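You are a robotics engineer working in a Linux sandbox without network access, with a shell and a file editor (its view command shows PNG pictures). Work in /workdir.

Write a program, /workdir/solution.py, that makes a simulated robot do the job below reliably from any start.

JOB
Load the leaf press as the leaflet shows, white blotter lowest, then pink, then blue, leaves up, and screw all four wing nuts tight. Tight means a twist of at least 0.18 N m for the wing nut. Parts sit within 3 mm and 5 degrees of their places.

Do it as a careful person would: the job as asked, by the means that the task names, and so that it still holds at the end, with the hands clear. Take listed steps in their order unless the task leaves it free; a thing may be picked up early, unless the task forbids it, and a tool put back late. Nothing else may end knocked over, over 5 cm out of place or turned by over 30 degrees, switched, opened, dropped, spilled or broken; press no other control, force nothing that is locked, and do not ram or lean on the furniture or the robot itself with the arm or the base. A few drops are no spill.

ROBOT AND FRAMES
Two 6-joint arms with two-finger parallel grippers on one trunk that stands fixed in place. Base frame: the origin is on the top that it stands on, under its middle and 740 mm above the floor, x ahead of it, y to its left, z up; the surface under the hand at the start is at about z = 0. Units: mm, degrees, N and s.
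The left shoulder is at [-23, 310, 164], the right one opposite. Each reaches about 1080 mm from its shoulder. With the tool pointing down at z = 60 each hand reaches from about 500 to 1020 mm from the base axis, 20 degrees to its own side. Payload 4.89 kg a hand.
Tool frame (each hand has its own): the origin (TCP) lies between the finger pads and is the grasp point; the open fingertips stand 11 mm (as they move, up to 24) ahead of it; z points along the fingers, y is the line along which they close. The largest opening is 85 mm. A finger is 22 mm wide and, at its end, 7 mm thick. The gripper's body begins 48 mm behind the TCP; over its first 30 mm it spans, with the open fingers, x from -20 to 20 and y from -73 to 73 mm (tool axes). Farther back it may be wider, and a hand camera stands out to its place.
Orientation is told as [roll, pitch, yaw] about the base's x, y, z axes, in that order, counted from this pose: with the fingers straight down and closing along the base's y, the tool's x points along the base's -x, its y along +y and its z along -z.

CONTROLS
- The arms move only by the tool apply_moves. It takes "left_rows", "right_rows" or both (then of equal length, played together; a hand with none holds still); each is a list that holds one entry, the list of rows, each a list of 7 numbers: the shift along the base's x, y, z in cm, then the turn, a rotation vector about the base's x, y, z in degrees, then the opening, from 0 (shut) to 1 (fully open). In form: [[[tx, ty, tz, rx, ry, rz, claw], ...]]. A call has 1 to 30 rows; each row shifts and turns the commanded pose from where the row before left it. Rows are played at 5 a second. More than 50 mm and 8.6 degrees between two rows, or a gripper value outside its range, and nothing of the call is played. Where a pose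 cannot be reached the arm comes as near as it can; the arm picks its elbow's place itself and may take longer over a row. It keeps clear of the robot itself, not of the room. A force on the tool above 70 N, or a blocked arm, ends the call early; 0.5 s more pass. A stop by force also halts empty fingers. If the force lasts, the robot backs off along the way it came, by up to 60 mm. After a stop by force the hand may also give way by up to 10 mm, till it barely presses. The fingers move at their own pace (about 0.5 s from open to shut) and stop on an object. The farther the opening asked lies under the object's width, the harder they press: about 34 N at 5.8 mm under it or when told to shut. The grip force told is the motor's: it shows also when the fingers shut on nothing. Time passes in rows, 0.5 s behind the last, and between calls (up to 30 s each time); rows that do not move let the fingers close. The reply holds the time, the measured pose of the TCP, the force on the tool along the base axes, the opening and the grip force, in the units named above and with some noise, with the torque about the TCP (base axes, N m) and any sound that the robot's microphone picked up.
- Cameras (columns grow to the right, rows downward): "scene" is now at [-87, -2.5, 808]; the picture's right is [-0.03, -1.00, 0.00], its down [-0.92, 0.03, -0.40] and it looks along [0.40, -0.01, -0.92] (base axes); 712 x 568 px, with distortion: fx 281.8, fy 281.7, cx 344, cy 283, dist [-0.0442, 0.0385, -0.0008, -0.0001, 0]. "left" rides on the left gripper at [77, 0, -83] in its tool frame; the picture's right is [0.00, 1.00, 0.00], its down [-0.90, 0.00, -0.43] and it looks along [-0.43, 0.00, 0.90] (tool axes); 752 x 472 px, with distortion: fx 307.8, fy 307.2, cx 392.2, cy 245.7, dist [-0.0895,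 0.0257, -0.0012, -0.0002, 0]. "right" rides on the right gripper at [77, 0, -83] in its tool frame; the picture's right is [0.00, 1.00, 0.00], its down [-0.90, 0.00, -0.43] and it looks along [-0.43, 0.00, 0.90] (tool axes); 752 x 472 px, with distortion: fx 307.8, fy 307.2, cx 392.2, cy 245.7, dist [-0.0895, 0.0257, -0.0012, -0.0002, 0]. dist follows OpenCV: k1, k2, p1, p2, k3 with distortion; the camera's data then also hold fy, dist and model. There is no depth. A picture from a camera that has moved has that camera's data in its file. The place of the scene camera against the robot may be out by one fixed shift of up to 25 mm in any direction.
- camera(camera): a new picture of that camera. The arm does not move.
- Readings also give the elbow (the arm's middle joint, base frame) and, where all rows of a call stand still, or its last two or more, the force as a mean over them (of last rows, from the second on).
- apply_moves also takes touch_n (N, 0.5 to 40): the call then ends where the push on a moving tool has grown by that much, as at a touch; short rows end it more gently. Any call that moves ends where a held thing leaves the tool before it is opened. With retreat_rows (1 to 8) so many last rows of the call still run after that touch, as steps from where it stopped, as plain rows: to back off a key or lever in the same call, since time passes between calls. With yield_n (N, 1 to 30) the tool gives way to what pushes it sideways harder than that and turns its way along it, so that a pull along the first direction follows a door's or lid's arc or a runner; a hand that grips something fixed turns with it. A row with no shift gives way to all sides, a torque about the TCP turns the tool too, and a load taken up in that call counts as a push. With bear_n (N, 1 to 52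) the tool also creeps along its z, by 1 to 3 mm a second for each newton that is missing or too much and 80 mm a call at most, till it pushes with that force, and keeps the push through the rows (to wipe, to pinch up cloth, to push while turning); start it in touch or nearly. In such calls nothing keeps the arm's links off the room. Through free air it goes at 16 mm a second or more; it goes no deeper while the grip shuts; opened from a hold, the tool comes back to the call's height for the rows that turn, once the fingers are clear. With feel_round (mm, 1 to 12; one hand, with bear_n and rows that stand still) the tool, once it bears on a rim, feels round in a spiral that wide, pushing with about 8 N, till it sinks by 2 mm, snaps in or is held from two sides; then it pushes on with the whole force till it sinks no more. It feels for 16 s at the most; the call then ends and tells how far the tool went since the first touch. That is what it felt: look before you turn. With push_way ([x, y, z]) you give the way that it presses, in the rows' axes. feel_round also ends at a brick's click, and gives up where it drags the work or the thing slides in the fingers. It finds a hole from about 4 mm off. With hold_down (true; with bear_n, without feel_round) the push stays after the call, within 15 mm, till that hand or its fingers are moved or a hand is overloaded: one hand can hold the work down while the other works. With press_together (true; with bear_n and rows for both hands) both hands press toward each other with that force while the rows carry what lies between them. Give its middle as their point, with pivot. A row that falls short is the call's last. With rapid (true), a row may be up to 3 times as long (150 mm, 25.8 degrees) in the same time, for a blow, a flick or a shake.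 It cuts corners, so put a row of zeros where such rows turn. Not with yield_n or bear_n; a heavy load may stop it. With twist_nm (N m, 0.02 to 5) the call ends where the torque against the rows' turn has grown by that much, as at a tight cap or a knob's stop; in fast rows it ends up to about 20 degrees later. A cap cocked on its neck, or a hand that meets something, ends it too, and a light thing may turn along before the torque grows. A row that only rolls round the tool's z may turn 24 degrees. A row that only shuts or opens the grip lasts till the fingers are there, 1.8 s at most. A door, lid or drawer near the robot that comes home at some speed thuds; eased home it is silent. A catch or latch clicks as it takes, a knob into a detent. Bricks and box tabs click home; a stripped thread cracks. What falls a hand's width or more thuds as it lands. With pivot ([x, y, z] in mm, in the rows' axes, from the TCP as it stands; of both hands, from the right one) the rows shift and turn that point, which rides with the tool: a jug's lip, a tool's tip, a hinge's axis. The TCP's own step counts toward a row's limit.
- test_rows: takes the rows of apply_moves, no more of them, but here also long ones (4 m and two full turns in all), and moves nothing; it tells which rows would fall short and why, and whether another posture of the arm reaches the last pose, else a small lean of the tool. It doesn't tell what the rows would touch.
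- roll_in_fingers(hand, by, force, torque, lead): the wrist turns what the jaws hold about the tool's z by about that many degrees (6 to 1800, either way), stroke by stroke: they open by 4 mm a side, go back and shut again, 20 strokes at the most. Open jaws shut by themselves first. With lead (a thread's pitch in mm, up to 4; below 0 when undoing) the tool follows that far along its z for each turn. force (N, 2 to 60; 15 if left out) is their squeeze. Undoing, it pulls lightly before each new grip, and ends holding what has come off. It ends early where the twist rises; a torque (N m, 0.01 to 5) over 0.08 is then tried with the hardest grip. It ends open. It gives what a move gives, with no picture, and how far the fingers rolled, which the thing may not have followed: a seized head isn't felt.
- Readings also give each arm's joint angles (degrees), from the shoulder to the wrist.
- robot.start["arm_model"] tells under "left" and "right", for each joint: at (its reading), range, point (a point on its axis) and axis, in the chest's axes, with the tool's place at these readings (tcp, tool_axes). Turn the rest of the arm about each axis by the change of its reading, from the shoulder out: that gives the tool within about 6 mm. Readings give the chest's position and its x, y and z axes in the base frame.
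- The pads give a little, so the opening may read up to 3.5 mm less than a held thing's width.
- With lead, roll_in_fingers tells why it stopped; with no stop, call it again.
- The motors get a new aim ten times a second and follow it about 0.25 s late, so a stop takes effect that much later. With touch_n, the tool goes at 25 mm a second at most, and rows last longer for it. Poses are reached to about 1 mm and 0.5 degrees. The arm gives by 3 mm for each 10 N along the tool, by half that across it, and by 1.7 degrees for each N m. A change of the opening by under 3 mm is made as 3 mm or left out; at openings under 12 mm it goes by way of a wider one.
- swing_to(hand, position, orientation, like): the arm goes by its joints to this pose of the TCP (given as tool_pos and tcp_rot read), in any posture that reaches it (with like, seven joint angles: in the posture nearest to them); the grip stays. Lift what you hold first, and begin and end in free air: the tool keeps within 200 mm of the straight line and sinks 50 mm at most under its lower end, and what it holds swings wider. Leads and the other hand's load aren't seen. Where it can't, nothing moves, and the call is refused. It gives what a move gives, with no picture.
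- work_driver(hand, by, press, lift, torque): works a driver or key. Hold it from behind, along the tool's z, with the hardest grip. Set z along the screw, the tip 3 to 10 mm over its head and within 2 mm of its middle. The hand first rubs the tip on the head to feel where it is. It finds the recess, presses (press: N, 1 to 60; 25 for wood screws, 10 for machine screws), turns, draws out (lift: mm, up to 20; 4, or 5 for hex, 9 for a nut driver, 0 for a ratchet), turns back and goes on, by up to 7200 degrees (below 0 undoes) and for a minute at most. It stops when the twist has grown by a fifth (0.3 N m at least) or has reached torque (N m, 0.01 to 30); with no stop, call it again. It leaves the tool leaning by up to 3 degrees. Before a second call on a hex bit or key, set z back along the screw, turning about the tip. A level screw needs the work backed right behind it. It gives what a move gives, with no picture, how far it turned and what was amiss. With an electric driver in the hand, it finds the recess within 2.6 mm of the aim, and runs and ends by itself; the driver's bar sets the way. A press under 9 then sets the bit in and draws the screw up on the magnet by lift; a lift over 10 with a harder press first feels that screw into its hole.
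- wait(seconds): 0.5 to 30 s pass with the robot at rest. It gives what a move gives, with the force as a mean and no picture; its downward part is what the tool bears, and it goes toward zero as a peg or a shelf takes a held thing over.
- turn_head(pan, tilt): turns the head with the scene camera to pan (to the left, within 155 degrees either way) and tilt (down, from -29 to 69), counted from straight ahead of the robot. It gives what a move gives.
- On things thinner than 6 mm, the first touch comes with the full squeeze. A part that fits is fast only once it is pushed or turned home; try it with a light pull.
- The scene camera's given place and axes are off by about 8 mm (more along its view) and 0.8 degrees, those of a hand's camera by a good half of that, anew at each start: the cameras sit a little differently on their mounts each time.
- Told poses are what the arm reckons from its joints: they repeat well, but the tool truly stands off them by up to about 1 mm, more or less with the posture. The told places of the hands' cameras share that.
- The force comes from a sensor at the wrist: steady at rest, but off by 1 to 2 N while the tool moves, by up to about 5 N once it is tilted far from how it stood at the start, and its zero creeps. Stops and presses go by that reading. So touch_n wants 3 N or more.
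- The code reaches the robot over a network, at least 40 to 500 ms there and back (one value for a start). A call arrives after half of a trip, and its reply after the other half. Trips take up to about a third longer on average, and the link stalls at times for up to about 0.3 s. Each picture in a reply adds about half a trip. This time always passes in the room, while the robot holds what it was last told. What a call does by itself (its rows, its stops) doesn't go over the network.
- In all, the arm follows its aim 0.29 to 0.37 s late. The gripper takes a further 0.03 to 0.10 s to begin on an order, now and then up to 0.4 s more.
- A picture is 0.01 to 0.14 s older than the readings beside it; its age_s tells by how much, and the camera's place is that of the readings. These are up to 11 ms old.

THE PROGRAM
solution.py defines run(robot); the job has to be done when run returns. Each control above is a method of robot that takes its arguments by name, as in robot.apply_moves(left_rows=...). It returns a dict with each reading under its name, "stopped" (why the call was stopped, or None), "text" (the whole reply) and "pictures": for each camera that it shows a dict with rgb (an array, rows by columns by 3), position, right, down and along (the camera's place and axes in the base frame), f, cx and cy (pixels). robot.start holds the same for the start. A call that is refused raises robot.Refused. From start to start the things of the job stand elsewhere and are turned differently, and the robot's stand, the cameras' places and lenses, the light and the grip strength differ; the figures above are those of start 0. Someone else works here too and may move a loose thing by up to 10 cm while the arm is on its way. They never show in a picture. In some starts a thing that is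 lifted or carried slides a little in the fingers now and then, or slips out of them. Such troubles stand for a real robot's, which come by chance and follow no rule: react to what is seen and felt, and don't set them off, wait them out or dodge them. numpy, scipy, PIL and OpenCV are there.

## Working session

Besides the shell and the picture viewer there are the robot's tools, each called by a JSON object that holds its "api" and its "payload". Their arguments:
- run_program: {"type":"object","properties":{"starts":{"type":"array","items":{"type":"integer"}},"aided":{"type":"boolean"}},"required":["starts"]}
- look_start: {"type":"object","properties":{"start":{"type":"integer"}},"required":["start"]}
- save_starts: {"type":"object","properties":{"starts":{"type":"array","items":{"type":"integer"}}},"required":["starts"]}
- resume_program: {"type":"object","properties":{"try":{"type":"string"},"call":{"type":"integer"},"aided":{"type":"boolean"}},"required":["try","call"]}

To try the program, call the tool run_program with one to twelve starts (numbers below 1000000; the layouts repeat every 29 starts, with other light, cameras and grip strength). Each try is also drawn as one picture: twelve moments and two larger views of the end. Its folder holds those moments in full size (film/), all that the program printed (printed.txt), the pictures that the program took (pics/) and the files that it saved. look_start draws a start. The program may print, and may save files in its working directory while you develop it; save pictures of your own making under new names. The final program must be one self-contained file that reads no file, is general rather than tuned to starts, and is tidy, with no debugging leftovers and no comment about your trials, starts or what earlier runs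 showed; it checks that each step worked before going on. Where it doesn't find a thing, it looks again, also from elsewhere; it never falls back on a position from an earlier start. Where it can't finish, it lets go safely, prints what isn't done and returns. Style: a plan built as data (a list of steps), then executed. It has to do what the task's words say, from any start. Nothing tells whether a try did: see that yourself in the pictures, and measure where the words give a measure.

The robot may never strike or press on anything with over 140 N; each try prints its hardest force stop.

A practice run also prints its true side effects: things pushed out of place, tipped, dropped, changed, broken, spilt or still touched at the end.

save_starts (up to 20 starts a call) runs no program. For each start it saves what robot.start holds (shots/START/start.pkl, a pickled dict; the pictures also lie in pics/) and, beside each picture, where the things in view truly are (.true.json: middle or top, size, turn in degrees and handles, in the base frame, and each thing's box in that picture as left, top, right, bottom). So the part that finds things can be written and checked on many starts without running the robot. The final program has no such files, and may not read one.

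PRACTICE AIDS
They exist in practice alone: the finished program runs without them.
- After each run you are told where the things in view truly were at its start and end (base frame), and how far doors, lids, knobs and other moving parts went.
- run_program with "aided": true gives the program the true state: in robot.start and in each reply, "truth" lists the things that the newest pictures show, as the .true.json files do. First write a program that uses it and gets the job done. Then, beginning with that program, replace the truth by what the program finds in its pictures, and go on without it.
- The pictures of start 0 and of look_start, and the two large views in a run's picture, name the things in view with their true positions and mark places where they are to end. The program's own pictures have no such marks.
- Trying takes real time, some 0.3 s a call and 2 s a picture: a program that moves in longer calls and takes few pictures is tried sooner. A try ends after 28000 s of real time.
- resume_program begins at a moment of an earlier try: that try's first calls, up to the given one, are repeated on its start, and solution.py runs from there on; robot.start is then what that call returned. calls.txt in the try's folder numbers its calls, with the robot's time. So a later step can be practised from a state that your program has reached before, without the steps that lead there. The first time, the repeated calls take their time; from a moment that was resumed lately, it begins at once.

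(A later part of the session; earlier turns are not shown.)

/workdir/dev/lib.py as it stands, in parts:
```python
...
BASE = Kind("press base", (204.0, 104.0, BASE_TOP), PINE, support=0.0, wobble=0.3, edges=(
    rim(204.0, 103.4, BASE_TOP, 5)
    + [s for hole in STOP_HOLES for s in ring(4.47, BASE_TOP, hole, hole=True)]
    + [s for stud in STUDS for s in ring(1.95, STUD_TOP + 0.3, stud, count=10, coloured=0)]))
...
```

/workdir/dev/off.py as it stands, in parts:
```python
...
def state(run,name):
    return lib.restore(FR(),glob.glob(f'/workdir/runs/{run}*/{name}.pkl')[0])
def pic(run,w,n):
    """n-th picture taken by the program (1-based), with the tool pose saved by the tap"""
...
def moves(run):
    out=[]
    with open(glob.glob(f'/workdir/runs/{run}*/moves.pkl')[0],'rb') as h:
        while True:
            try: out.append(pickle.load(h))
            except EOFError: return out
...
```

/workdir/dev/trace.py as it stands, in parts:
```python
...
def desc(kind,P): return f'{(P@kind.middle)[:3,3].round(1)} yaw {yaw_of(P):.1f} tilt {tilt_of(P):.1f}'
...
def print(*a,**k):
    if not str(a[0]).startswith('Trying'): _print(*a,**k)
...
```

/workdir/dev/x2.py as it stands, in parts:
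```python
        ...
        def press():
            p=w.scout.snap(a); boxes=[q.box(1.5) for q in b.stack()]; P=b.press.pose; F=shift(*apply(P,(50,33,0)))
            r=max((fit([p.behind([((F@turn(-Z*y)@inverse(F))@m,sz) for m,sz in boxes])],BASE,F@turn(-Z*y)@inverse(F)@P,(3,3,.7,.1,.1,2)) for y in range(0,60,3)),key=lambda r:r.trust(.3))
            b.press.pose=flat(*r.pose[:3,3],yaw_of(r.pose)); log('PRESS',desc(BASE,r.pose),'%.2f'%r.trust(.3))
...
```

```bash
cd /workdir; cat src/40_vision*
```

```text
# ------------------------------------------------------------------------------------ vision

EDGE_NOISE = 0.35       # pixels
FAINT_EDGE = 3.0        # grey levels in half a pixel


def finger_boxes(opening):
    """Tool-frame boxes (middle pose, size) of the fingers and their links, a little oversize."""
    tip, side = tip_reach(opening), opening / 2
    return [(shift(0, sign * (side + y), tip - back), size) for sign in (-1, 1) for y, back, size in (
        (3.7, 19, (24, 9.5, 40)), (10, 27, (18, 12, 42)), (17, 66, (42, 36, 52)))]


def blocked(origin, points, boxes):
    """Which of the points are hidden from the origin behind one of the boxes."""
    rays = (points - origin).reshape(-1, 3).T
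    hidden = np.zeros(rays.shape[1], bool)
    for middle, size in boxes:
        start, half = (origin - middle[:3, 3]) @ middle[:3, :3], np.array(size) / 2
        slowness = 1 / (middle[:3, :3].T @ rays + 1e-9)
        a, b = (-half - start)[:, None] * slowness, (half - start)[:, None] * slowness
        enter, leave = np.minimum(a, b).max(0), np.maximum(a, b).min(0)
        hidden |= (enter < leave) & (enter < 1) & (leave > 0)
    return hidden.reshape(points.shape[:-1])


class Picture:
    """A picture with its camera's place.  A hand's picture also knows the tool's pose."""

    def __init__(self, shot, arm=None):
        self.rgb = np.float32(shot["rgb"])
        self.told = np.eye(4)
        self.told[:3] = np.stack([shot[key] for key in ("right", "down", "along", "position")], 1)
        self.focus = np.array([shot["f"], shot.get("fy", shot["f"])])
        self.centre = np.array([shot["cx"], shot["cy"]]) - 0.5
        self.lens = np.array(shot.get("dist", np.zeros(5)), float)
        self.arm = arm
        self.tool = None if arm is None else arm.pose.copy()
        self.screens = [] if arm is None else [(arm.pose @ m, size) for m, size in finger_boxes(arm.opening)]
        self.grey = self.table_colour()

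    @property
    def pose(self):
        return self.told if self.arm is None else self.told @ self.arm.eye

    def behind(self, boxes):
        """The same picture, with what these boxes hide left out."""
        picture = copy.copy(self)
        picture.screens = self.screens + boxes
        return picture

    def aim(self):
        """The point of the table in the picture's middle."""
        return self.pose[:3, 3] - self.pose[:3, 2] * self.pose[2, 3] / self.pose[2, 2]

    def raised(self, pose, height):
        """A pose moved along its line of sight till it is that much higher."""
        ray = self.pose[:3, 3] - pose[:3, 3]
        return shift(*ray * height / ray[2]) @ pose

    def project(self, points, pose=None):
        pose = self.pose if pose is None else pose
        local = (points - pose[:3, 3]) @ pose[:3, :3]
        depth = np.maximum(local[..., 2], 1.0)
        x, y = local[..., 0] / depth, local[..., 1] / depth
        k1, k2, p1, p2, _ = self.lens
        square = np.minimum(x * x + y * y, 4.0)
        radial = 1 + square * (k1 + k2 * square)
        return self.centre + self.focus * np.stack([x * radial + 2 * p1 * x * y + p2 * (square + 2 * x * x),
                                                    y * radial + p1 * (square + 2 * y * y) + 2 * p2 * x * y], -1)

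    def shows(self, points):
        pixels = self.project(points)
        inside = ((pixels > 5) & (pixels < np.array(self.rgb.shape[1::-1]) - 6)).all(-1)
        return inside & ~blocked(self.pose[:3, 3], points, self.screens)

    def colours(self, pixels):
        pixels = np.float32(pixels)
        return cv2.remap(self.rgb, pixels[..., 0], pixels[..., 1], cv2.INTER_LINEAR, borderMode=cv2.BORDER_REPLICATE)

    @staticmethod
    def raw_tint(colours):
        red, green, blue = np.moveaxis(np.log(np.maximum(colours, 0) + 4), -1, 0)
        return np.stack([red - green, blue - green, green], -1)

    def tint(self, colours):
        return self.raw_tint(colours) - self.grey

    def table_colour(self):
        """The tint of the bare table, which shows the camera's colour cast and exposure."""
        points = plane_grid((270, 0), (280, 800), 8.0, 0.0)
        tints = self.raw_tint(self.colours(self.project(points)))[self.shows(points)]
        known = getattr(self.arm, "grey", None)
        grey = np.array([-0.07, -0.11, np.log(120)]) if known is None else known.copy()
        for reach in (0.12, 0.08, 0.06, 0.05) if known is None else (0.05,):
            near = tints[(np.linalg.norm(tints[:, :2] - grey[:2], axis=1) < reach) & (tints[:, 2] > np.log(45))]
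            if len(near) > 60:
                grey[2] = np.percentile(near[:, 2], 60)
                grey[:2] = np.median(near[:, :2], 0) if known is None else grey[:2]
        return grey

    def plan_view(self, colour, points):
        """How much each point of a grid has a colour, and whether it can be seen."""
        seen = self.shows(points)
        return np.float32(colour.likeness(self.tint(self.colours(self.project(points)))) * seen), np.float32(seen)


def plane_grid(middle, reach, step, z):
    """Level points, with x along the columns and y along the rows."""
    x, y = (m + step * np.arange(-int(r / step), int(r / step) + 1) for m, r in zip(middle, np.broadcast_to(reach, 2)))
    return np.stack([*np.meshgrid(x, y), np.full((len(y), len(x)), float(z))], -1)


# -- searching by colour and shape

def stencil(kind, pose, eye, z, cells):
    """Masks of a part and of its surroundings, as a view from the eye casts them on the level z."""
    step, half, band = np.linalg.norm(kind.size) / cells, int(0.7 * cells), cells // 18
    body = np.zeros((2 * half + 1,) * 2, np.uint8)
    middle = (pose @ kind.middle)[:2, 3]
    for piece in kind.pieces:
        points = apply(pose, piece[piece[:, 2] == kind.size[2]] if len(kind.edges) else piece)
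        cast = eye + (points - eye) * ((z - eye[2]) / (points[:, 2:] - eye[2]))
        hull = cv2.convexHull(np.int32(((cast[:, :2] - middle) / step + half) * 16 + 0.5))
        cv2.fillConvexPoly(body, hull, 1, shift=4)
    kernel = np.ones((2 * band + 1,) * 2, np.uint8)
    around = cv2.dilate(body, kernel) - body
    if min(kind.size[:2]) > 40:
        body -= cv2.erode(body, kernel)         # leaves cover a blotter's middle
    return np.float32(body / body.sum()), np.float32(around / around.sum())


def match(picture, kind, attitude, place, yaws, cells, slack):
    """The best (score, yaw, place) of a part near a place, on a grid of so many cells to its length."""
    step = np.linalg.norm(kind.size) / cells
    like, seen = picture.plan_view(kind.colour, plane_grid(place[:2], (int(0.7 * cells) + slack + 0.5) * step,
                                                           step, place[2]))
    trials = []
    for yaw in yaws:
        masks = stencil(kind, flat(place[0], place[1], 0, yaw) @ attitude, picture.pose[:3, 3], place[2], cells)
        body, around = (cv2.matchTemplate(like, mask, cv2.TM_CCORR) for mask in masks)
        if not seen.all():
            body /= np.maximum(cv2.matchTemplate(seen, masks[0], cv2.TM_CCORR), 0.7)
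            around /= np.maximum(cv2.matchTemplate(seen, masks[1], cv2.TM_CCORR), 0.3)
        _, score, _, at = cv2.minMaxLoc(body - 0.7 * around)
        trials.append((score, yaw, place + np.array([at[0] - slack, at[1] - slack, 0]) * step))
    return max(trials, key=lambda trial: trial[0])


def peaks_of(scores, grid, spacing, least, most):
    """The highest peaks (score, point) of scores on a grid, before the leaflet."""
    peaks = np.argwhere((scores == ndimage.maximum_filter(scores, int(spacing) | 1)) & (scores > least)
                        & (grid[..., 0] < LEAFLET_FOOT - 10))
    return sorted(((scores[tuple(at)], grid[tuple(at)]) for at in peaks), key=lambda peak: -peak[0])[:most]


def spot_washers(picture, middle, reach, support):
    """Washers have the table's colour, so they are found by their two round edges."""
    step = 0.9
    grid = plane_grid(middle[:2], reach, step, support + WASHER.size[2])
    light = cv2.GaussianBlur(np.log(picture.colours(picture.project(grid)).mean(-1) + 20), (0, 0), 0.7)
    slope = cv2.Sobel(light, cv2.CV_32F, 1, 0) + 1j * cv2.Sobel(light, cv2.CV_32F, 0, 1)
    direction = slope ** 2 / (np.abs(slope) ** 2 + 0.15 ** 2) * picture.shows(grid)
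    offsets = plane_grid((0, 0), 12, step, 0) @ (1, 1j, 0)
    rings = [np.exp(-(np.abs(offsets) - radius) ** 2 / 0.8) for radius in (9.0, 3.25)]
    radial = np.exp(2j * np.angle(offsets)) * (0.7 * rings[0] / rings[0].sum() + 0.3 * rings[1] / rings[1].sum())
    scores = sum(cv2.filter2D(np.float32(part(direction)), -1, np.float32(part(radial))) for part in (np.real, np.imag))
    return [(score, shift(x, y, support)) for score, (x, y, _) in peaks_of(scores, grid, 20, 0.3, 10)]


def spot(picture, kind, middle, reach, rest, support):
    """Rough poses (score, pose) of parts of one kind in a picture, within reach of a place."""
    if kind is WASHER:
        return spot_washers(picture, middle, reach, support)
    attitude, period = kind.rests[rest]
    attitude = shift(z=support) @ attitude
    kind = kind.look(attitude)
    z = apply(attitude, kind.edges[:1, :3] if len(kind.edges) else kind.points())[:, 2].mean()
    width = min(max(kind.size[1], 10), 60)
    step = max(width / 10, 1.5)
    grid = plane_grid(middle[:2], reach, step, z)
    blurred = cv2.GaussianBlur(picture.plan_view(kind.colour, grid)[0], (0, 0), 0.35 * width / step)
    blurred -= 0.7 * cv2.GaussianBlur(blurred, (0, 0), 0.9 * width / step)
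    found = []
    for _, place in peaks_of(blurred, grid, 1.2 * width / step, 0.09, 10 if period else 30):
        score, yaw, place = match(picture, kind, attitude, place, range(0, period or 1, 12), 36, 15)
        if score > 0.2:
            yaws = yaw + np.arange(-6, 7, 2) if period else [0]
            score, yaw, place = match(picture, kind, attitude, place, yaws, 72, 5)
        if score > 0.25:
            found.append((score, flat(place[0], place[1], 0, yaw) @ attitude))
    return apart(kind, found)


def spot_askew(pictures, kind, middle, known):
    """Rough poses of a large part that may lean on anything, by a random search for its colour in several pictures.

    known: the corners of other things of that colour.
    """
    samples = np.array(rim(*kind.size[:2], kind.size[2] / 2, 12))
    points = np.concatenate([samples[:, :3] + out * samples[:, 3:6] for out in (-4, 4 + kind.size[2] / 2)])
    weights = np.repeat((1, -0.7), len(samples)) / len(samples) / len(pictures)
    likes = [np.float32(kind.colour.likeness(picture.tint(picture.rgb))) for picture in pictures]
    for (picture, like), outline in itertools.product(zip(pictures, likes), known):
        if picture.shows(outline).any():
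            cv2.fillConvexPoly(like, cv2.convexHull(np.int32(picture.project(outline))), 0.1)
    chance = np.random.default_rng(0)
    for _ in range(4):
        states = chance.uniform(-1, 1, (3000, 6)) * (110, 110, 35, 90, 35, 90) + (*middle[:2], 35, 0, 0, 0)
        for spread in np.geomspace(0.25, 0.01, 14):
            axes = Rotation.from_euler("xyz", states[:, 3:], degrees=True).as_matrix()
            places = points @ axes.transpose(0, 2, 1) + states[:, None, :3]
            scores = 0.02 * np.minimum(places[:, :len(samples), 2].min(1), 0)
            for picture, like in zip(pictures, likes):
                blurred = cv2.GaussianBlur(like, (0, 0), 0.5 + 20 * spread)
                scores += cv2.remap(blurred, np.float32(picture.project(places)), None, cv2.INTER_LINEAR) @ weights
            best = states[np.argsort(-scores)[:30]]
            states = np.vstack([best, chance.normal(best.repeat(15, 0), spread * np.array([60, 60, 60, 90, 50, 50]))])
        if scores.max() > 0.25:
            x, y, z, roll, tip, yaw = best[0]
            yield flat(x, y, z, yaw) @ turn(Y * tip) @ turn(X * roll)


def apart(kind, found):
    """The best of scored poses (score, pose, ...) that do not stand for one and the same part."""
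    kept = []
    for entry in sorted(found, key=lambda entry: -entry[0]):
        if not any(overlap(kind, entry[1], kind, other[1]) for other in kept):
            kept.append(entry)
    return kept


def overlap(kind, pose, other_kind, other_pose):
    """Whether, seen from above, a part's middle lies so near another part that both cannot be there."""
    middle, other = pose @ kind.middle, other_pose @ other_kind.middle
    point = np.append(middle[:2, 3], other[2, 3])
    return box_distance(point, [(other, other_kind.size)]) < min(max(min(kind.size[:2]) / 2 - 1, 6), 12)


# -- fitting a part to the edges in pictures

def expected_edges(picture, kind, pose):
    """Part-frame points on edges that the picture should show, their normals in it, and their flags."""
    if len(kind.edges):
        return drawn_edges(picture, kind.edges, pose)
    outline = outline_edges(picture, kind, pose)
    if len(kind.marks) and unit(picture.pose[:3, 3] - pose[:3, 3]) @ pose[:3, 2] > 0.65:
        return [np.concatenate(pair) for pair in zip(outline, drawn_edges(picture, kind.marks, pose))]
    return outline


def drawn_edges(picture, samples, pose):
    points, outward = samples[:, :3], samples[:, 3:6]
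    pixels, beside, outside = (picture.project(apply(pose, points + 0.1 * step))
                               for step in (0, np.cross(Z, outward), outward))
    normals = unit(beside - pixels)[:, ::-1] * (1, -1)
    return points, normals * np.sign(((outside - pixels) * normals).sum(1))[:, None], samples[:, 6]


def outline_edges(picture, kind, pose):
    hulls, samples = [], []
    for owner, piece in enumerate(kind.pieces):
        pixels = picture.project(apply(pose, piece))
        order = cv2.convexHull(np.float32(pixels), returnPoints=False)[:, 0]
        a, b = pixels[order], pixels[np.roll(order, -1)]
        normals = unit(b - a)[:, ::-1] * (1, -1)
        hulls.append((a, normals))
        ends = np.concatenate([[0], np.cumsum(np.linalg.norm(b - a, axis=1))])
        places = np.linspace(0, ends[-1], max(16, int(ends[-1] / 2.2)), endpoint=False)
        side = np.searchsorted(ends, places, "right") - 1
        share = ((places - ends[side]) / np.diff(ends)[side])[:, None]
        points = piece[order[side]] * (1 - share) + piece[np.roll(order, -1)[side]] * share
        samples.append(np.column_stack([points, normals[side], np.full(len(side), owner)]))
    samples = np.concatenate(samples)
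    pixels = picture.project(apply(pose, samples[:, :3]))
    free = samples[:, 2] > (kind.sunk + 4 if kind.open_below else -1)
    for owner, (a, normals) in enumerate(hulls):
        free &= (samples[:, 5] == owner) | (((pixels[:, None] - a) * normals).sum(-1).max(1) > 0.7)
    return samples[free, :3], samples[free, 3:5], np.full(free.sum(), 2)


@dataclass
class Sighting:
    """Where points of a part were found in a picture, each across its edge."""
    picture: Picture
    points: np.ndarray
    pixels: np.ndarray
    normals: np.ndarray
    coloured: np.ndarray
    weights: np.ndarray     # faint edges count less
    sought: int
    total: int

    def misses(self, pose, camera=None):
        return ((self.picture.project(apply(pose, self.points), camera) - self.pixels) * self.normals).sum(1)


def sight(picture, kind, pose, reach):
    """Search across each expected edge, up to so many pixels away, for the real one."""
    points, normals, flags = expected_edges(picture, kind, pose)
    total = len(points)
    usable = picture.shows(apply(pose, points)) & ((flags > 0) | (reach < 3))
    points, normals, flags = points[usable], normals[usable], flags[usable]
    pixels = picture.project(apply(pose, points))
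    if len(points) == 0:
        return Sighting(picture, points, pixels, normals, flags, flags, 0, total)
    offsets = np.arange(-reach - 2.5, reach + 2.6, 0.5)
    line = pixels[:, None] + offsets[:, None] * normals[:, None]
    sideways = (normals[:, ::-1] * (1, -1))[:, None]
    profile = sum(picture.colours(line + k * sideways) for k in (-0.8, 0, 0.8)) / 3
    light = (profile @ (0.3, 0.59, 0.11))[..., None]
    slope = np.linalg.norm(ndimage.gaussian_filter1d(light + 0.6 * (profile - light), 1.3, axis=1, order=1), axis=-1)
    like = kind.colour.likeness(picture.tint(profile))
    before, here, after = slope[:, 3:-5], slope[:, 4:-4], slope[:, 5:-3]
    inner, outer, offsets = like[:, :-8], like[:, 8:], offsets[4:-4]
    contrast = here / (light[:, 4:-4, 0] + 25)
    score = (np.sqrt(np.minimum(contrast, 0.25)) * np.exp(-0.5 * (offsets / (0.8 * reach)) ** 2)
             * np.where(flags[:, None] > 0, 0.25 + inner, 1)
             * (1 - np.where(flags[:, None] > 1, 0.8, 0.3 * flags[:, None]) * outer))
    score *= (here >= before) & (here > after) & (contrast > 0.012)
    at = np.arange(len(points)), score.argmax(1)
    between_steps = 0.25 * (before - after)[at] / np.minimum((before - 2 * here + after)[at], -1e-6)
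    found = score[at] > 0
    pixels = pixels + (offsets[at[1]] + between_steps)[:, None] * normals
    columns = points, pixels, normals, np.where(flags > 0, inner[at], 1), here[at] / np.hypot(here[at], FAINT_EDGE)
    return Sighting(picture, *(column[found] for column in columns), len(points), total)


def robust_solve(misses, step, spread, scale, rounds=3):
    """Gauss-Newton on a step that makes the misses small; spread is its prior, scale a tolerable miss."""
    for _ in range(rounds):
        now = misses(step)
        slopes = np.stack([misses(step + 0.01 * axis) - now for axis in np.eye(len(step))], 1) / 0.01
        weights = 1 / (1 + (now / scale) ** 2) ** 2 / max(scale, 2 * EDGE_NOISE) ** 2
        prior = np.diag(1 / np.square(spread))
        step = step - np.linalg.solve((slopes.T * weights) @ slopes + prior, (slopes.T * weights) @ now + prior @ step)
    return step


@dataclass
class Fit:
    pose: np.ndarray
    quality: float          # the share of the sought edges that lie where they should
    shown: float            # the share of the part's edges that could be sought
    colour: float           # how far the part has its kind's colour along them
    sightings: list
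    step: np.ndarray        # from the pose with which it began

    def trust(self, shown=0.7):
        return self.quality * min(1, self.shown / shown) * min(1, self.colour / 0.55)


def fit(pictures, kind, pose, spread, axes=None, reaches=(6, 4, 2.5, 2), guess=(0, 0, 0, 0, 0, 0)):
    """Refine a part's pose.

    spread: how far it may be off, along and about axes at the part's middle.  guess: where the search begins.
    """
    frame = (np.eye(4) if axes is None else axes).copy()
    frame[:3, 3] = (pose @ kind.middle)[:3, 3]
    local = inverse(frame) @ pose
    step = np.array(guess, float)
    pose = frame @ nudge(step) @ local
    for reach in reaches:
        sightings = [sight(picture, kind, pose, reach) for picture in pictures]

        def misses(trial):
            moved = frame @ nudge(trial) @ local
            return np.concatenate([s.misses(moved) * s.weights for s in sightings])
        step = robust_solve(misses, step, spread, max(reach / 3, 0.7))
        pose = frame @ nudge(step) @ local
    close = [np.abs(s.misses(pose)) < 0.9 for s in sightings]
    return Fit(pose, min(c.sum() / max(s.sought, 1) for c, s in zip(close, sightings)),
               max(s.sought / max(s.total, 1) for s in sightings),
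               min(s.coloured[c].mean() if c.any() else 0 for c, s in zip(close, sightings)), sightings, step)


def detect(picture, kind, middle, reach, levels=()):
    """Fits (trust, pose, fit) of the parts of one kind that a picture shows near a place."""
    found = []
    for rest, support in kind.lodgings(levels):
        for score, pose in spot(picture, kind, middle, reach, rest, support):
            wobble = kind.wobble
            result = fit([picture], kind.look(pose), pose, (4, 4, 5, wobble, wobble, 6))
            found.append((result.trust() * min(1, score / 0.35), result.pose, result))
    return sorted((entry for entry in found if entry[0] > 0.3), key=lambda entry: -entry[0])
```

```bash
cd /workdir; cat dev/trace.py dev/r1.py dev/drop.py dev/off.py dev/ld.sh dev/lg.sh dev/res.sh; grep -n "SHORT" runs/055_start8/log.txt | head -3 | cut -c1-1200
```

```text
# ---- development only
import re, pickle, time, os, sys, traceback
np.set_printoptions(suppress=True, precision=1, linewidth=200)
def desc(kind,P): return f'{(P@kind.middle)[:3,3].round(1)} yaw {yaw_of(P):.1f} tilt {tilt_of(P):.1f}'
class Tap:
    calls=0; clock=0; pics=0; shots=[]; real=Counter(); t0=time.time()
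    def __init__(s,r): s.r=r; s.start=r.start; s.Refused=r.Refused
    def __getattr__(s,n):
        f=getattr(s.r,n)
        def g(**k):
            t=time.time(); out=f(**k); Tap.real[n]+=time.time()-t; Tap.calls+=1; Tap.clock=out.get('clock',Tap.clock)
            if n=='apply_moves':
                with open('moves.pkl','ab') as h: pickle.dump((Tap.calls,k,[a.pose for a in Tap.rig.arms],{x:out[x] for x in out if x not in('pictures','text','truth')}),h)
            if n=='camera':
                Tap.pics+=1; a=[a for a in Tap.rig.arms if a.name==k['camera']][0]
                Tap.shots.append((a.pose,a.opening,{k:v for k,v in out['pictures'][a.name].items() if k!='rgb'})); pickle.dump(Tap.shots,open('pics.pkl','wb'))
            return out
        return g
_print=print
def print(*a,**k):
    if not str(a[0]).startswith('Trying'): _print(*a,**k)
def log(*a):
    if __name__=='lib': return print(*a)
    with open('log.txt','a') as f: print(re.sub(' +',' ',' '.join(map(str,(f'{Tap.calls} p{Tap.pics}',)+a))).replace('[ ','[').replace(' ]',']'),file=f)
def crashed(w):
    t=traceback.extract_tb(sys.exc_info()[2]); m=repr(sys.exc_info()[1])[:200]+' @ '+' '.join(f'{f.name}:{f.lineno}' for f in t[2:]); log('CRASH',m); print(m); save(w,'end')
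def save(w,name):
    r=w.rig.robot; w.rig.robot=None; rep=w.rig.reply; w.rig.reply=None
    names={id(v):k for k,v in globals().items() if isinstance(v,Kind)}
    st=dict(arms=[{k:(v if k!='held' or v is None else (names[id(v.kind)],v.pose,v.width,v.origin)) for k,v in a.__dict__.items()} for a in w.rig.arms],
        bench={k:v for k,v in w.bench.__dict__.items() if k in('stands','sums','boards')},
        parts={k:[(names[id(p.kind)],p.pose,0,None,p.strayed) for p in v] for k,v in dict(loose=w.bench.loose,built=w.bench.built,press=[w.bench.press] if w.bench.press else []).items()},calls=Tap.calls,pics=Tap.pics)
    st['bench']['sums']=np.float32(st['bench']['sums'])
    pickle.dump(st,open(name+'.pkl','wb')); w.rig.robot=r; w.rig.reply=rep
    log(f'{Tap.clock:.0f}s saved',name)
def restore(robot,path):
    st=pickle.load(open(path,'rb')); G=globals(); start=robot.start
    robot.start=pickle.load(open('/workdir/shots/0/start.pkl','rb')); w=Worker(robot,Counter(step.kind for step in PLAN if step.kind and step.skill is not Worker.tighten)); robot.start=start
    for a,d in zip(w.rig.arms,st['arms']):
        a.__dict__.update(d)
        if a.held: a.held=Part(G[a.held[0]],*a.held[1:])
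    w.bench.__dict__.update(st['bench']); P={k:[Part(G[n],*p) for n,*p in v] for k,v in st['parts'].items()}
    w.bench.loose,w.bench.built,w.bench.press=P['loose'],P['built'],(P['press']+[None])[0]
    Tap.calls=st['calls']; Tap.rig=w.rig
    if start and 'left_tool_pos' in start: w.rig.note(dict(start,stopped=None))
    return w
def why_short(rig,arm,goal):
    o=rig.other(arm); q=arm.solve(goal)
    t=rig.robot.test_rows(**{arm.name+'_rows':[rows_of(arm.pose,[goal],arm.asked)]})['text']
    log('SHORT',arm.name,goal[:3,3],*between(arm.pose,goal),'q',arm.joints,'other',o.joints,'own',None if q is None else arm.clearance(np.array([q,arm.joints]),arm.opening,o.capsules(o.joints))[0],' '.join(t.split())[:330])
    with open('/workdir/dev/shorts.txt','a') as f: _print(repr((arm.name,arm.joints.tolist(),o.joints.tolist(),None if q is None else q.tolist(),arm.opening,' '.join(t.split())[:330])),file=f)
WANTED=Counter(step.kind for step in PLAN if step.kind and step.skill is not Worker.tighten)
ATTEMPTS=16
def steps(w,first=0,last=99):
    try:
        for i,step in list(enumerate(PLAN))[first:last]:
            log('STEP',i,step)
            if not w.persist(step): print('GAVE UP',i,step); break
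            w.rig.play(w.rig.arms[0],[]); save(w,f's{i+1}')
        else: print('ALL DONE')
        w.persist(Worker.recover); w.persist(Worker.withdraw); save(w,'end')
    except Exception: crashed(w)
    log('real',{k:round(v) for k,v in Tap.real.items()},round(time.time()-Tap.t0))
def run(robot):
    w=Worker(Tap(robot),WANTED); Tap.rig=w.rig; steps(w)

import random
ATTEMPTS=14
class Drop: at=None; kind=None
_play=Rig.play
def play(self,arm,poses,opening=None,rest=0,**options):
    poses=list(poses)
    if arm.held and Drop.at is not None and not options and opening is None or (arm.held and Drop.at is not None and not options and len(poses)>2):
        if Drop.at<len(poses):
            k=Drop.at; Drop.at=None
            seq=(poses+poses[-1:]*2)[:k+2][-0:]
            rows=rows_of(arm.pose,seq,arm.asked)
            for r in rows[k:]: r[6]=min(1,(arm.held.width+12)/85)
            for f in range(0,len(rows),30): self.note(self.robot.apply_moves(**{arm.name+'_rows':[rows[f:f+30]]}))
            log('DROPPED',arm.held.kind.name,'row',k,'at',arm.held.moved(arm.pose).middle().round()); Drop.kind=arm.held.kind; Drop.seen=set()
            return _play(self,arm,[],rest=1)
        Drop.at-=len(poses)
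    return _play(self,arm,poses,opening,rest,**options)
Rig.play=play
NAMES={'white blotter':'ivy','pink blotter':'fern','blue blotter':'willow','drying card':'card','pressing plate':'plate','clamp batten':'batten','washer':'washer','end stop':'stop','wing nut':'nut'}
_snap=Scout.snap
def snap(self,arm):
    out=self.rig.robot.camera(camera=arm.name)
    T=out.get('truth') or []
    T=T['things'] if isinstance(T,dict) else T
    with open('truth.pkl','ab') as h: pickle.dump((Tap.pics,T),h)
    if Drop.kind and not arm.held:
        for t in T:
            if NAMES[Drop.kind.name] in t['name']:
                key=tuple(np.round(np.array(t['centre'])/3))
                if key not in Drop.known: log('   TRUTH',t['name'],t['centre'],t['yaw'],t['tilt'],t['foot_top_z'])
    for t in T: Drop.known.add(tuple(np.round(np.array(t['centre'])/3)))
    return Picture(out['pictures'][arm.name],arm)
Drop.known=set()
Scout.snap=snap
def run(robot):
    w=Worker(Tap(robot),WANTED); Tap.rig=w.rig; rnd=random.Random(time.time()); fails=[]
    try:
        for i,step in list(enumerate(PLAN))[:LAST]:
            log('STEP',i,step); Drop.kind=None
            if step.kind:
                step=replace(step,skill=Worker.place); Drop.at=rnd.randrange(5,34)
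            if not w.persist(step):
                log('GAVE UP',i,step); fails.append(i); save(w,f'f{i}')
                if not step.kind: break
                w.persist(Worker.recover); w.bench.built.append(Part(step.kind,step.seats()[0]))
            w.rig.play(w.rig.arms[0],[]); save(w,f's{i+1}')
        print('FAILED',fails)
    except Exception: crashed(w)
    log('real',{k:round(v) for k,v in Tap.real.items()},round(time.time()-Tap.t0))
LAST=18
"""offline helpers: load a run's state and pictures"""
import sys,glob; sys.path.insert(0,'/workdir/dev')
from viz import *
import lib
exec(open('/workdir/dev/trace.py').read(),lib.__dict__); lib.Tap.calls=0
class FR: start=None
def state(run,name):
    return lib.restore(FR(),glob.glob(f'/workdir/runs/{run}*/{name}.pkl')[0])
def pic(run,w,n):
    """n-th picture taken by the program (1-based), with the tool pose saved by the tap"""
    d=glob.glob(f'/workdir/runs/{run}*')[0]
    f=sorted((x for x in glob.glob(d+'/pics/*.png') if not x.split('/')[-1].startswith('000')),key=lambda x:int(x.split('/')[-1].split('_')[0]))[n-1]
    j=json.load(open(f[:-3]+'json')); j['rgb']=cv2.imread(f)[...,::-1]
    arm=copy.copy(w.rig.arms[f.endswith('right.png')])
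    T=np.eye(4); T[:3]=np.stack([j[k] for k in('right','down','along','position')],1)
    C=np.eye(4); s,c=np.sin(np.radians(25.6)),np.cos(np.radians(25.6)); C[:3]=np.array([[0,1,0],[-c,0,-s],[-s,0,c],[77,0,-83]]).T
    arm.pose=T@inverse(C)
    try:
        L=pickle.load(open(d+'/pics.pkl','rb'))[n-1]; arm.pose,arm.opening=L[:2]; j.update(L[2])
    except Exception: pass
    p=Picture(j,arm); p.file=f; return p
def moves(run):
    out=[]
    with open(glob.glob(f'/workdir/runs/{run}*/moves.pkl')[0],'rb') as h:
        while True:
            try: out.append(pickle.load(h))
            except EOFError: return out
def replay(m,w):
    n,k,poses,out=m; i=int('right_rows' in k); arm=w.rig.arms[i]; P=poses[i]; L=[]
    for r in k[arm.name+'_rows'][0]:
        Q=turn(np.array(r[3:6]))@P; Q[:3,3]=P[:3,3]+10*np.array(r[:3]); P=Q; L.append(P)
    return arm,L
#!/bin/bash
# ld.sh RUN [max lines] [width] [first call] [last call]: log lines about drops
cd /workdir; for d in runs/$1*; do echo "== $d"; awk -v a=${4:-0} -v b=${5:-99999} '$1>=a&&$1<=b' $d/log.txt | grep "DROPPED\|TRUTH\|candidate\|DRAG\|TROUBLE\|GAVE\|adopted\|CRASH\|SHORT\|stopped:" | grep -v "slipped out" | awk '{k=$3$4$5$6; if(k==p&&$3=="TROUBLE")next; p=k; print}' | cut -c1-${3:-110} | head -${2:-70}; done
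#!/bin/bash
# lg.sh RUN [max lines] [width]: notable log lines
cd /workdir; for d in runs/$1*; do echo "== $d"; grep -v " seen \| held \[\| press \[\| lined\| placed\|saved\|STEP\| move \|gripped\| felt \| touch\| sunk -\| sunk 0\| sunk 1\.\|found {}\| eye \|  refit\| stroke 1[78]./180\| nut [0-9]\|torque grew\|rows that" $d/log.txt | cut -c1-${3:-170} | head -${2:-60}; grep "saved s" $d/log.txt | tail -1; done
#!/bin/bash
# res.sh RUN STEP0 [STEP1] [file]
cd /workdir; echo "import glob; FROM='$1'; STEP0=$2; STEP1=${3:-99}" > /tmp/from.py; dev/build.sh dev/trace.py dev/r1.py /tmp/from.py ${4:-dev/r2.py}
grep "saved s$2\$" runs/$1*/log.txt; ls -d runs/$1*
543:775 p165 SHORT right [257.7 306.8 107.4] [-0.4 0.1 10.4] [0. 0. 0.] q [68.9 40.1 75.2 120.5 103.8 68.4] other [-99.9 -12.3 107.7 95.4 90.1 60.] own [-19.1 -16.8] right hand would fall short: row 1 (row 1: the arm would meet the other arm; short by 10.0 mm and 0.0 degrees; no clear posture reaches the last pose from here; it does with the tool turned by [0.0, 15.0, 0.0] degrees about the base axes)
544:778 p165 SHORT right [258.1 306.7 107.4] [0. 0. 10.4] [0. 0. 0.] q [68.9 40.1 75.2 120.5 103.8 68.4] other [-99.9 -12.3 107.7 95.4 90.1 60.] own [-19. -16.8] right hand would fall short: row 1 (row 1: the arm would meet the other arm; short by 10.0 mm and 0.0 degrees; no clear posture reaches the last pose from here; it does with the tool turned by [0.0, 15.0, 0.0] degrees about the base axes)
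545:781 p165 SHORT right [258.1 306.7 107.4] [0. 0. 10.4] [0. 0. 0.] q [68.9 40.1 75.2 120.5 103.8 68.4] other [-99.9 -12.3 107.7 95.4 90.1 60.] own [-19. -16.8] right hand would fall short: row 1 (row 1: the arm would meet the other arm; short by 10.0 mm and 0.0 degrees; no clear posture reaches the last pose from here; it does with the tool turned by [0.0, 15.0, 0.0] degrees about the base axes)
```

```bash
cd /workdir; awk '$1>=740&&$1<=776' runs/055_start8/log.txt | cut -c1-220 | tail -30; cat > /tmp/a.py <<'E'
from off import *
M=moves('055_start8')
for m in M:
    n,k,poses,out=m
    if 760<=n<=775 or 410<=n<=420:
        i=int('right_rows' in k); nm=('left','right')[i]
        print(n,nm,len(k[nm+'_rows'][0]),{a:b for a,b in k.items() if 'rows' not in a},poses[i][:3,3].round(),'->',np.round(out[nm+'_tool_pos']),np.round(out[nm+'_tcp_rot']),np.round(out[nm+'_wrist_force']),np.round(out[nm+'_joint angles']),(out['stopped'] or '')[:100])
E
dev/py /tmp/a.py
```

```text
743 p161 refit free 0.72 hover -0.4 rest 0.76
743 p161 seen 1 [201.6 485.5 15.1] yaw -0.1 tilt 0.7 q 0.76 s 1.00 c 0.93
746 p162 refit free 0.74 hover -0.5 rest 0.76
746 p162 seen 2 [201.4 485.2 14.8] yaw -0.2 tilt 0.8 q 0.76 s 1.00 c 0.80
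748 p162 gripped 18.0 17.7 [1. 0.6 -0.1] [0.1 0.2 -0.2] False
752 p163 press [280.4 188.9 7.] yaw 43.7 tilt 0.1 q 0.90 s 0.38 c 0.96
752 p163 held [0.3 -0.1 0.1 0.2 -0. 0.] 0.82 [-3.5 0.1 2.1 0.1 -0. 0.] 0.72
754 p163 DROPPED washer row 2 at [294. 247. 78.]
755 p163 TROUBLE the washer slipped out of the left hand
759 p164 TRUTH wide washer [259.0, 229.0, 15.0] 89.0 180 [14.0, 16.0]
762 p165 refit free 0.91 hover 0.4 rest 0.91
762 p165 refit free 0.91 hover 0.9 rest 0.91
762 p165 refit free 0.91 hover 1.2 rest 0.91
762 p165 refit free 0.91 hover 1.9 rest 0.91
762 p165 refit free 0.23 hover 0.6 rest 0.20
762 p165 refit free 0.22 hover 9.2 rest 0.04
762 p165 refit free 0.03 hover 1.2 rest 0.00
762 p165 refit free 0.33 hover 7.4 rest 0.19
762 p165 refit free 0.34 hover 16.3 rest 0.02
762 p165 refit free 0.03 hover 1.4 rest 0.00
762 p165 refit free 0.91 hover 0.5 rest 0.91
762 p165 refit free 0.91 hover 0.9 rest 0.91
762 p165 refit free 0.91 hover 1.3 rest 0.91
762 p165 refit free 0.31 hover 14.8 rest 0.04
762 p165 refit free 0.23 hover 8.9 rest 0.04
762 p165 candidate washer 0.91 [259.2 228.7 15.1] yaw -0.0 tilt 0.3
762 p165 DRAG [259.2 228.7 15.1] yaw -0.0 tilt 0.3 right [0. 80. 0.]
769 p165 touch [0.2 0.2 9.5] [-0.9 0.7 -0.3]
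775 p165 SHORT right [257.7 306.8 107.4] [-0.4 0.1 10.4] [0. 0. 0.] q [68.9 40.1 75.2 120.5 103.8 68.4] other [-99.9 -12.3 107.7 95.4 90.1 60.] own [-19.1 -16.8] right hand would fall short: row 1 (row 1: the arm would m
411 right 30 {} [380. 154.  48.] -> [ 374. -701.  246.] [  1.  -0. -66.] [-0.  1.  0.] [-61. -11.   0. 115. 104.  89.   6.] 
412 right 8 {} [ 374. -701.  246.] -> [ 122. -836.  299.] [   0.    0. -106.] [0. 1. 0.] [-100.  -12.    0.  108.   96.   90.    6.] 
415 left 28 {} [123. 837. 301.] -> [378. 155.  50.] [-0.  0. 43.] [ 1.  0. -0.] [ 21.   5.   0. 135. 140.  90.  64.] 
416 left 16 {'touch_n': 3.5} [378. 155.  50.] -> [379. 155.  28.] [-0.  0. 43.] [ 1.  0. -1.] [ 21.   8.   0. 136. 144.  90.  64.] stopped in row 13 (left hand): the force on the tool changed by as much as was asked; the commanded 
417 left 10 {'bear_n': 9.0} [379. 155.  28.] -> [410. 156.  28.] [-0.  0. 43.] [-0. -0.  2.] [ 19.  11.   0. 132. 143.  90.  62.] stopped in row 10 (left hand): the force on the tool passed its limit at 70 N (the readings are from
418 left 4 {} [410. 156.  28.] -> [409. 156.  48.] [-0.  0. 43.] [ 0.  0. -1.] [ 19.   8.   0. 131. 139.  90.  62.] 
419 left 3 {} [409. 156.  48.] -> [409. 156. 107.] [-0. -0. 43.] [ 1.  0. -1.] [ 19.   1.   0. 127. 128.  90.  62.] 
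761 left 30 {} [317. 207. 176.] -> [292. 249. 182.] [ -0.   5. 120.] [ 0.  1. -1.] [  5. -36.   0. 139. 106.  86. 125.] 
764 left 19 {} [292. 249. 182.] -> [121. 838. 300.] [  0.   0. 160.] [ 0.  1. -1.] [-100.  -12.    0.  108.   95.   90.   60.] 
767 right 30 {} [ 122. -836.  300.] -> [ 429. -105.  200.] [ -1. -12. -35.] [-0.  0. -1.] [ 30.   0.   0. 114. 118. 101.  65.] 
768 right 17 {} [ 429. -105.  200.] -> [252. 228.  60.] [  0. -15.  -0.] [-0.  1. -1.] [ 67.  33.   0.  93. 133. 104.  66.] 
769 right 16 {'touch_n': 3.5} [252. 228.  60.] -> [252. 228.  41.] [  0. -15.  -0.] [-1.  1. -0.] [ 67.  35.   0.  94. 135. 104.  66.] stopped in row 12 (right hand): the force on the tool changed by as much as was asked; the commanded
770 right 17 {'bear_n': 9.0} [252. 228.  41.] -> [258. 307.  26.] [ -0. -15.  -0.] [-1. -7. 11.] [ 69.  45.   0.  78. 128. 104.  68.] 
771 right 4 {} [258. 307.  26.] -> [258. 308.  41.] [ -0. -15.  -0.] [-1.  0. -1.] [ 69.  44.   0.  77. 127. 104.  68.] 
772 right 2 {} [258. 308.  41.] -> [258. 307.  45.] [ -0. -15.  -0.] [-0.  1. -1.] [ 69.  44.   0.  78. 126. 104.  68.] 
773 right 3 {} [258. 307.  45.] -> [258. 307.  97.] [ -0. -15.  -0.] [-1.  1. -1.] [ 69.  40.   0.  75. 120. 104.  68.] 
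774 right 2 {} [258. 307.  97.] -> [258. 307.  97.] [ -0. -15.  -0.] [-1.  1. -1.] [ 69.  40.   0.  75. 120. 104.  68.] 
```

```bash
cd /workdir; grep -n "STEP 1[234]" runs/055_start8/log.txt; dev/ld.sh 055_start8 50 130 560 740
```

```text
298:563 p122 STEP 12 place: clamp batten at (50.0, 0.0), 44 mm up
315:591 p128 STEP 13 place: clamp batten at (-50.0, 0.0), 44 mm up
513:738 p160 STEP 14 place: washer at (50.0, 33.0), 56 mm up
== runs/055_start8
562 p122 TRUTH pressing plate [313.0, 222.0, 39.0] -136.0 0 [34.0, 43.0]
608 p131 DROPPED clamp batten row 2 at [276. 188. 83.]
612 p132 TRUTH clamp batten [257.0, 172.0, 51.0] 133.0 169 [43.0, 59.0]
615 p133 candidate clamp batten 0.6 None
619 p134 candidate clamp batten 0.6 None
619 p134 candidate clamp batten 0.61 [353.4 268.4 33.1] yaw 132.4 tilt 6.3
619 p134 TROUBLE no clamp batten was found that a hand can take
625 p136 candidate clamp batten 0.83 [345.2 258.3 17.8] yaw 132.4 tilt 25.7
625 p136 TROUBLE no clamp batten was found that a hand can take
631 p138 candidate clamp batten 0.82 [233.7 161.1 10.] yaw 133.7 tilt 6.0
631 p138 DRAG [233.7 161.1 10.] yaw 133.7 tilt 6.0 left [-55.4 -23. 0.]
646 p140 candidate clamp batten 0.84 [359. 270. 26.] yaw 134.1 tilt 10.1
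646 p140 TROUBLE no clamp batten was found that a hand can take
652 p142 candidate clamp batten 0.69 [344.9 258.9 29.2] yaw 134.3 tilt 10.1
652 p142 TROUBLE no clamp batten was found that a hand can take
658 p144 candidate clamp batten 0.9 [233.8 160.8 10.6] yaw 133.9 tilt 7.7
658 p144 DRAG [233.8 160.8 10.6] yaw 133.9 tilt 7.7 left [-42.4 -42.4 0.]
672 p146 candidate clamp batten 0.82 [357.8 268.6 28.6] yaw 132.8 tilt 8.8
672 p146 TROUBLE no clamp batten was found that a hand can take
678 p148 candidate clamp batten 0.86 [229.2 157.2 6.9] yaw 132.0 tilt 12.7
678 p148 DRAG [229.2 157.2 6.9] yaw 132.0 tilt 12.7 left [-35.4 -35.4 0.]
689 p149 TRUTH clamp batten [317.0, 224.0, 49.0] -46.0 0 [43.0, 55.0]
689 p149 TRUTH clamp batten [225.0, 138.0, 51.0] 134.0 169 [43.0, 59.0]
692 p150 candidate clamp batten 0.94 [327.5 240.8 13.8] yaw 133.7 tilt 20.9
692 p150 TROUBLE no clamp batten was found that a hand can take
698 p152 candidate clamp batten 0.79 [318.5 224.5 54.3] yaw 133.2 tilt 10.2
720 p156 TRUTH clamp batten [123.0, 838.0, 279.0] -116.0 1 [272.0, 285.0]
737 p160 TRUTH clamp batten [243.0, 155.0, 49.0] 134.0 0 [43.0, 55.0]
737 p160 TRUTH clamp batten [141.0, 94.0, 6.0] 131.0 180 [0.0, 12.0]
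```

```bash
cd /workdir; cat > /tmp/a.py <<'E'
from off import *
w=state('055_start8','s13')
ims=[]
for n in (132,133,134,136):
    p=pic('055_start8',w,n); ims.append(cv2.imread(p.file))
cv2.imwrite('/tmp/v.png',np.vstack([np.hstack(ims[:2]),np.hstack(ims[2:])]))
print(desc(BASE,w.bench.press.pose))
E
dev/py /tmp/a.py
```

```text
[313.1 222.1   6.9] yaw 43.3 tilt 0.0
```

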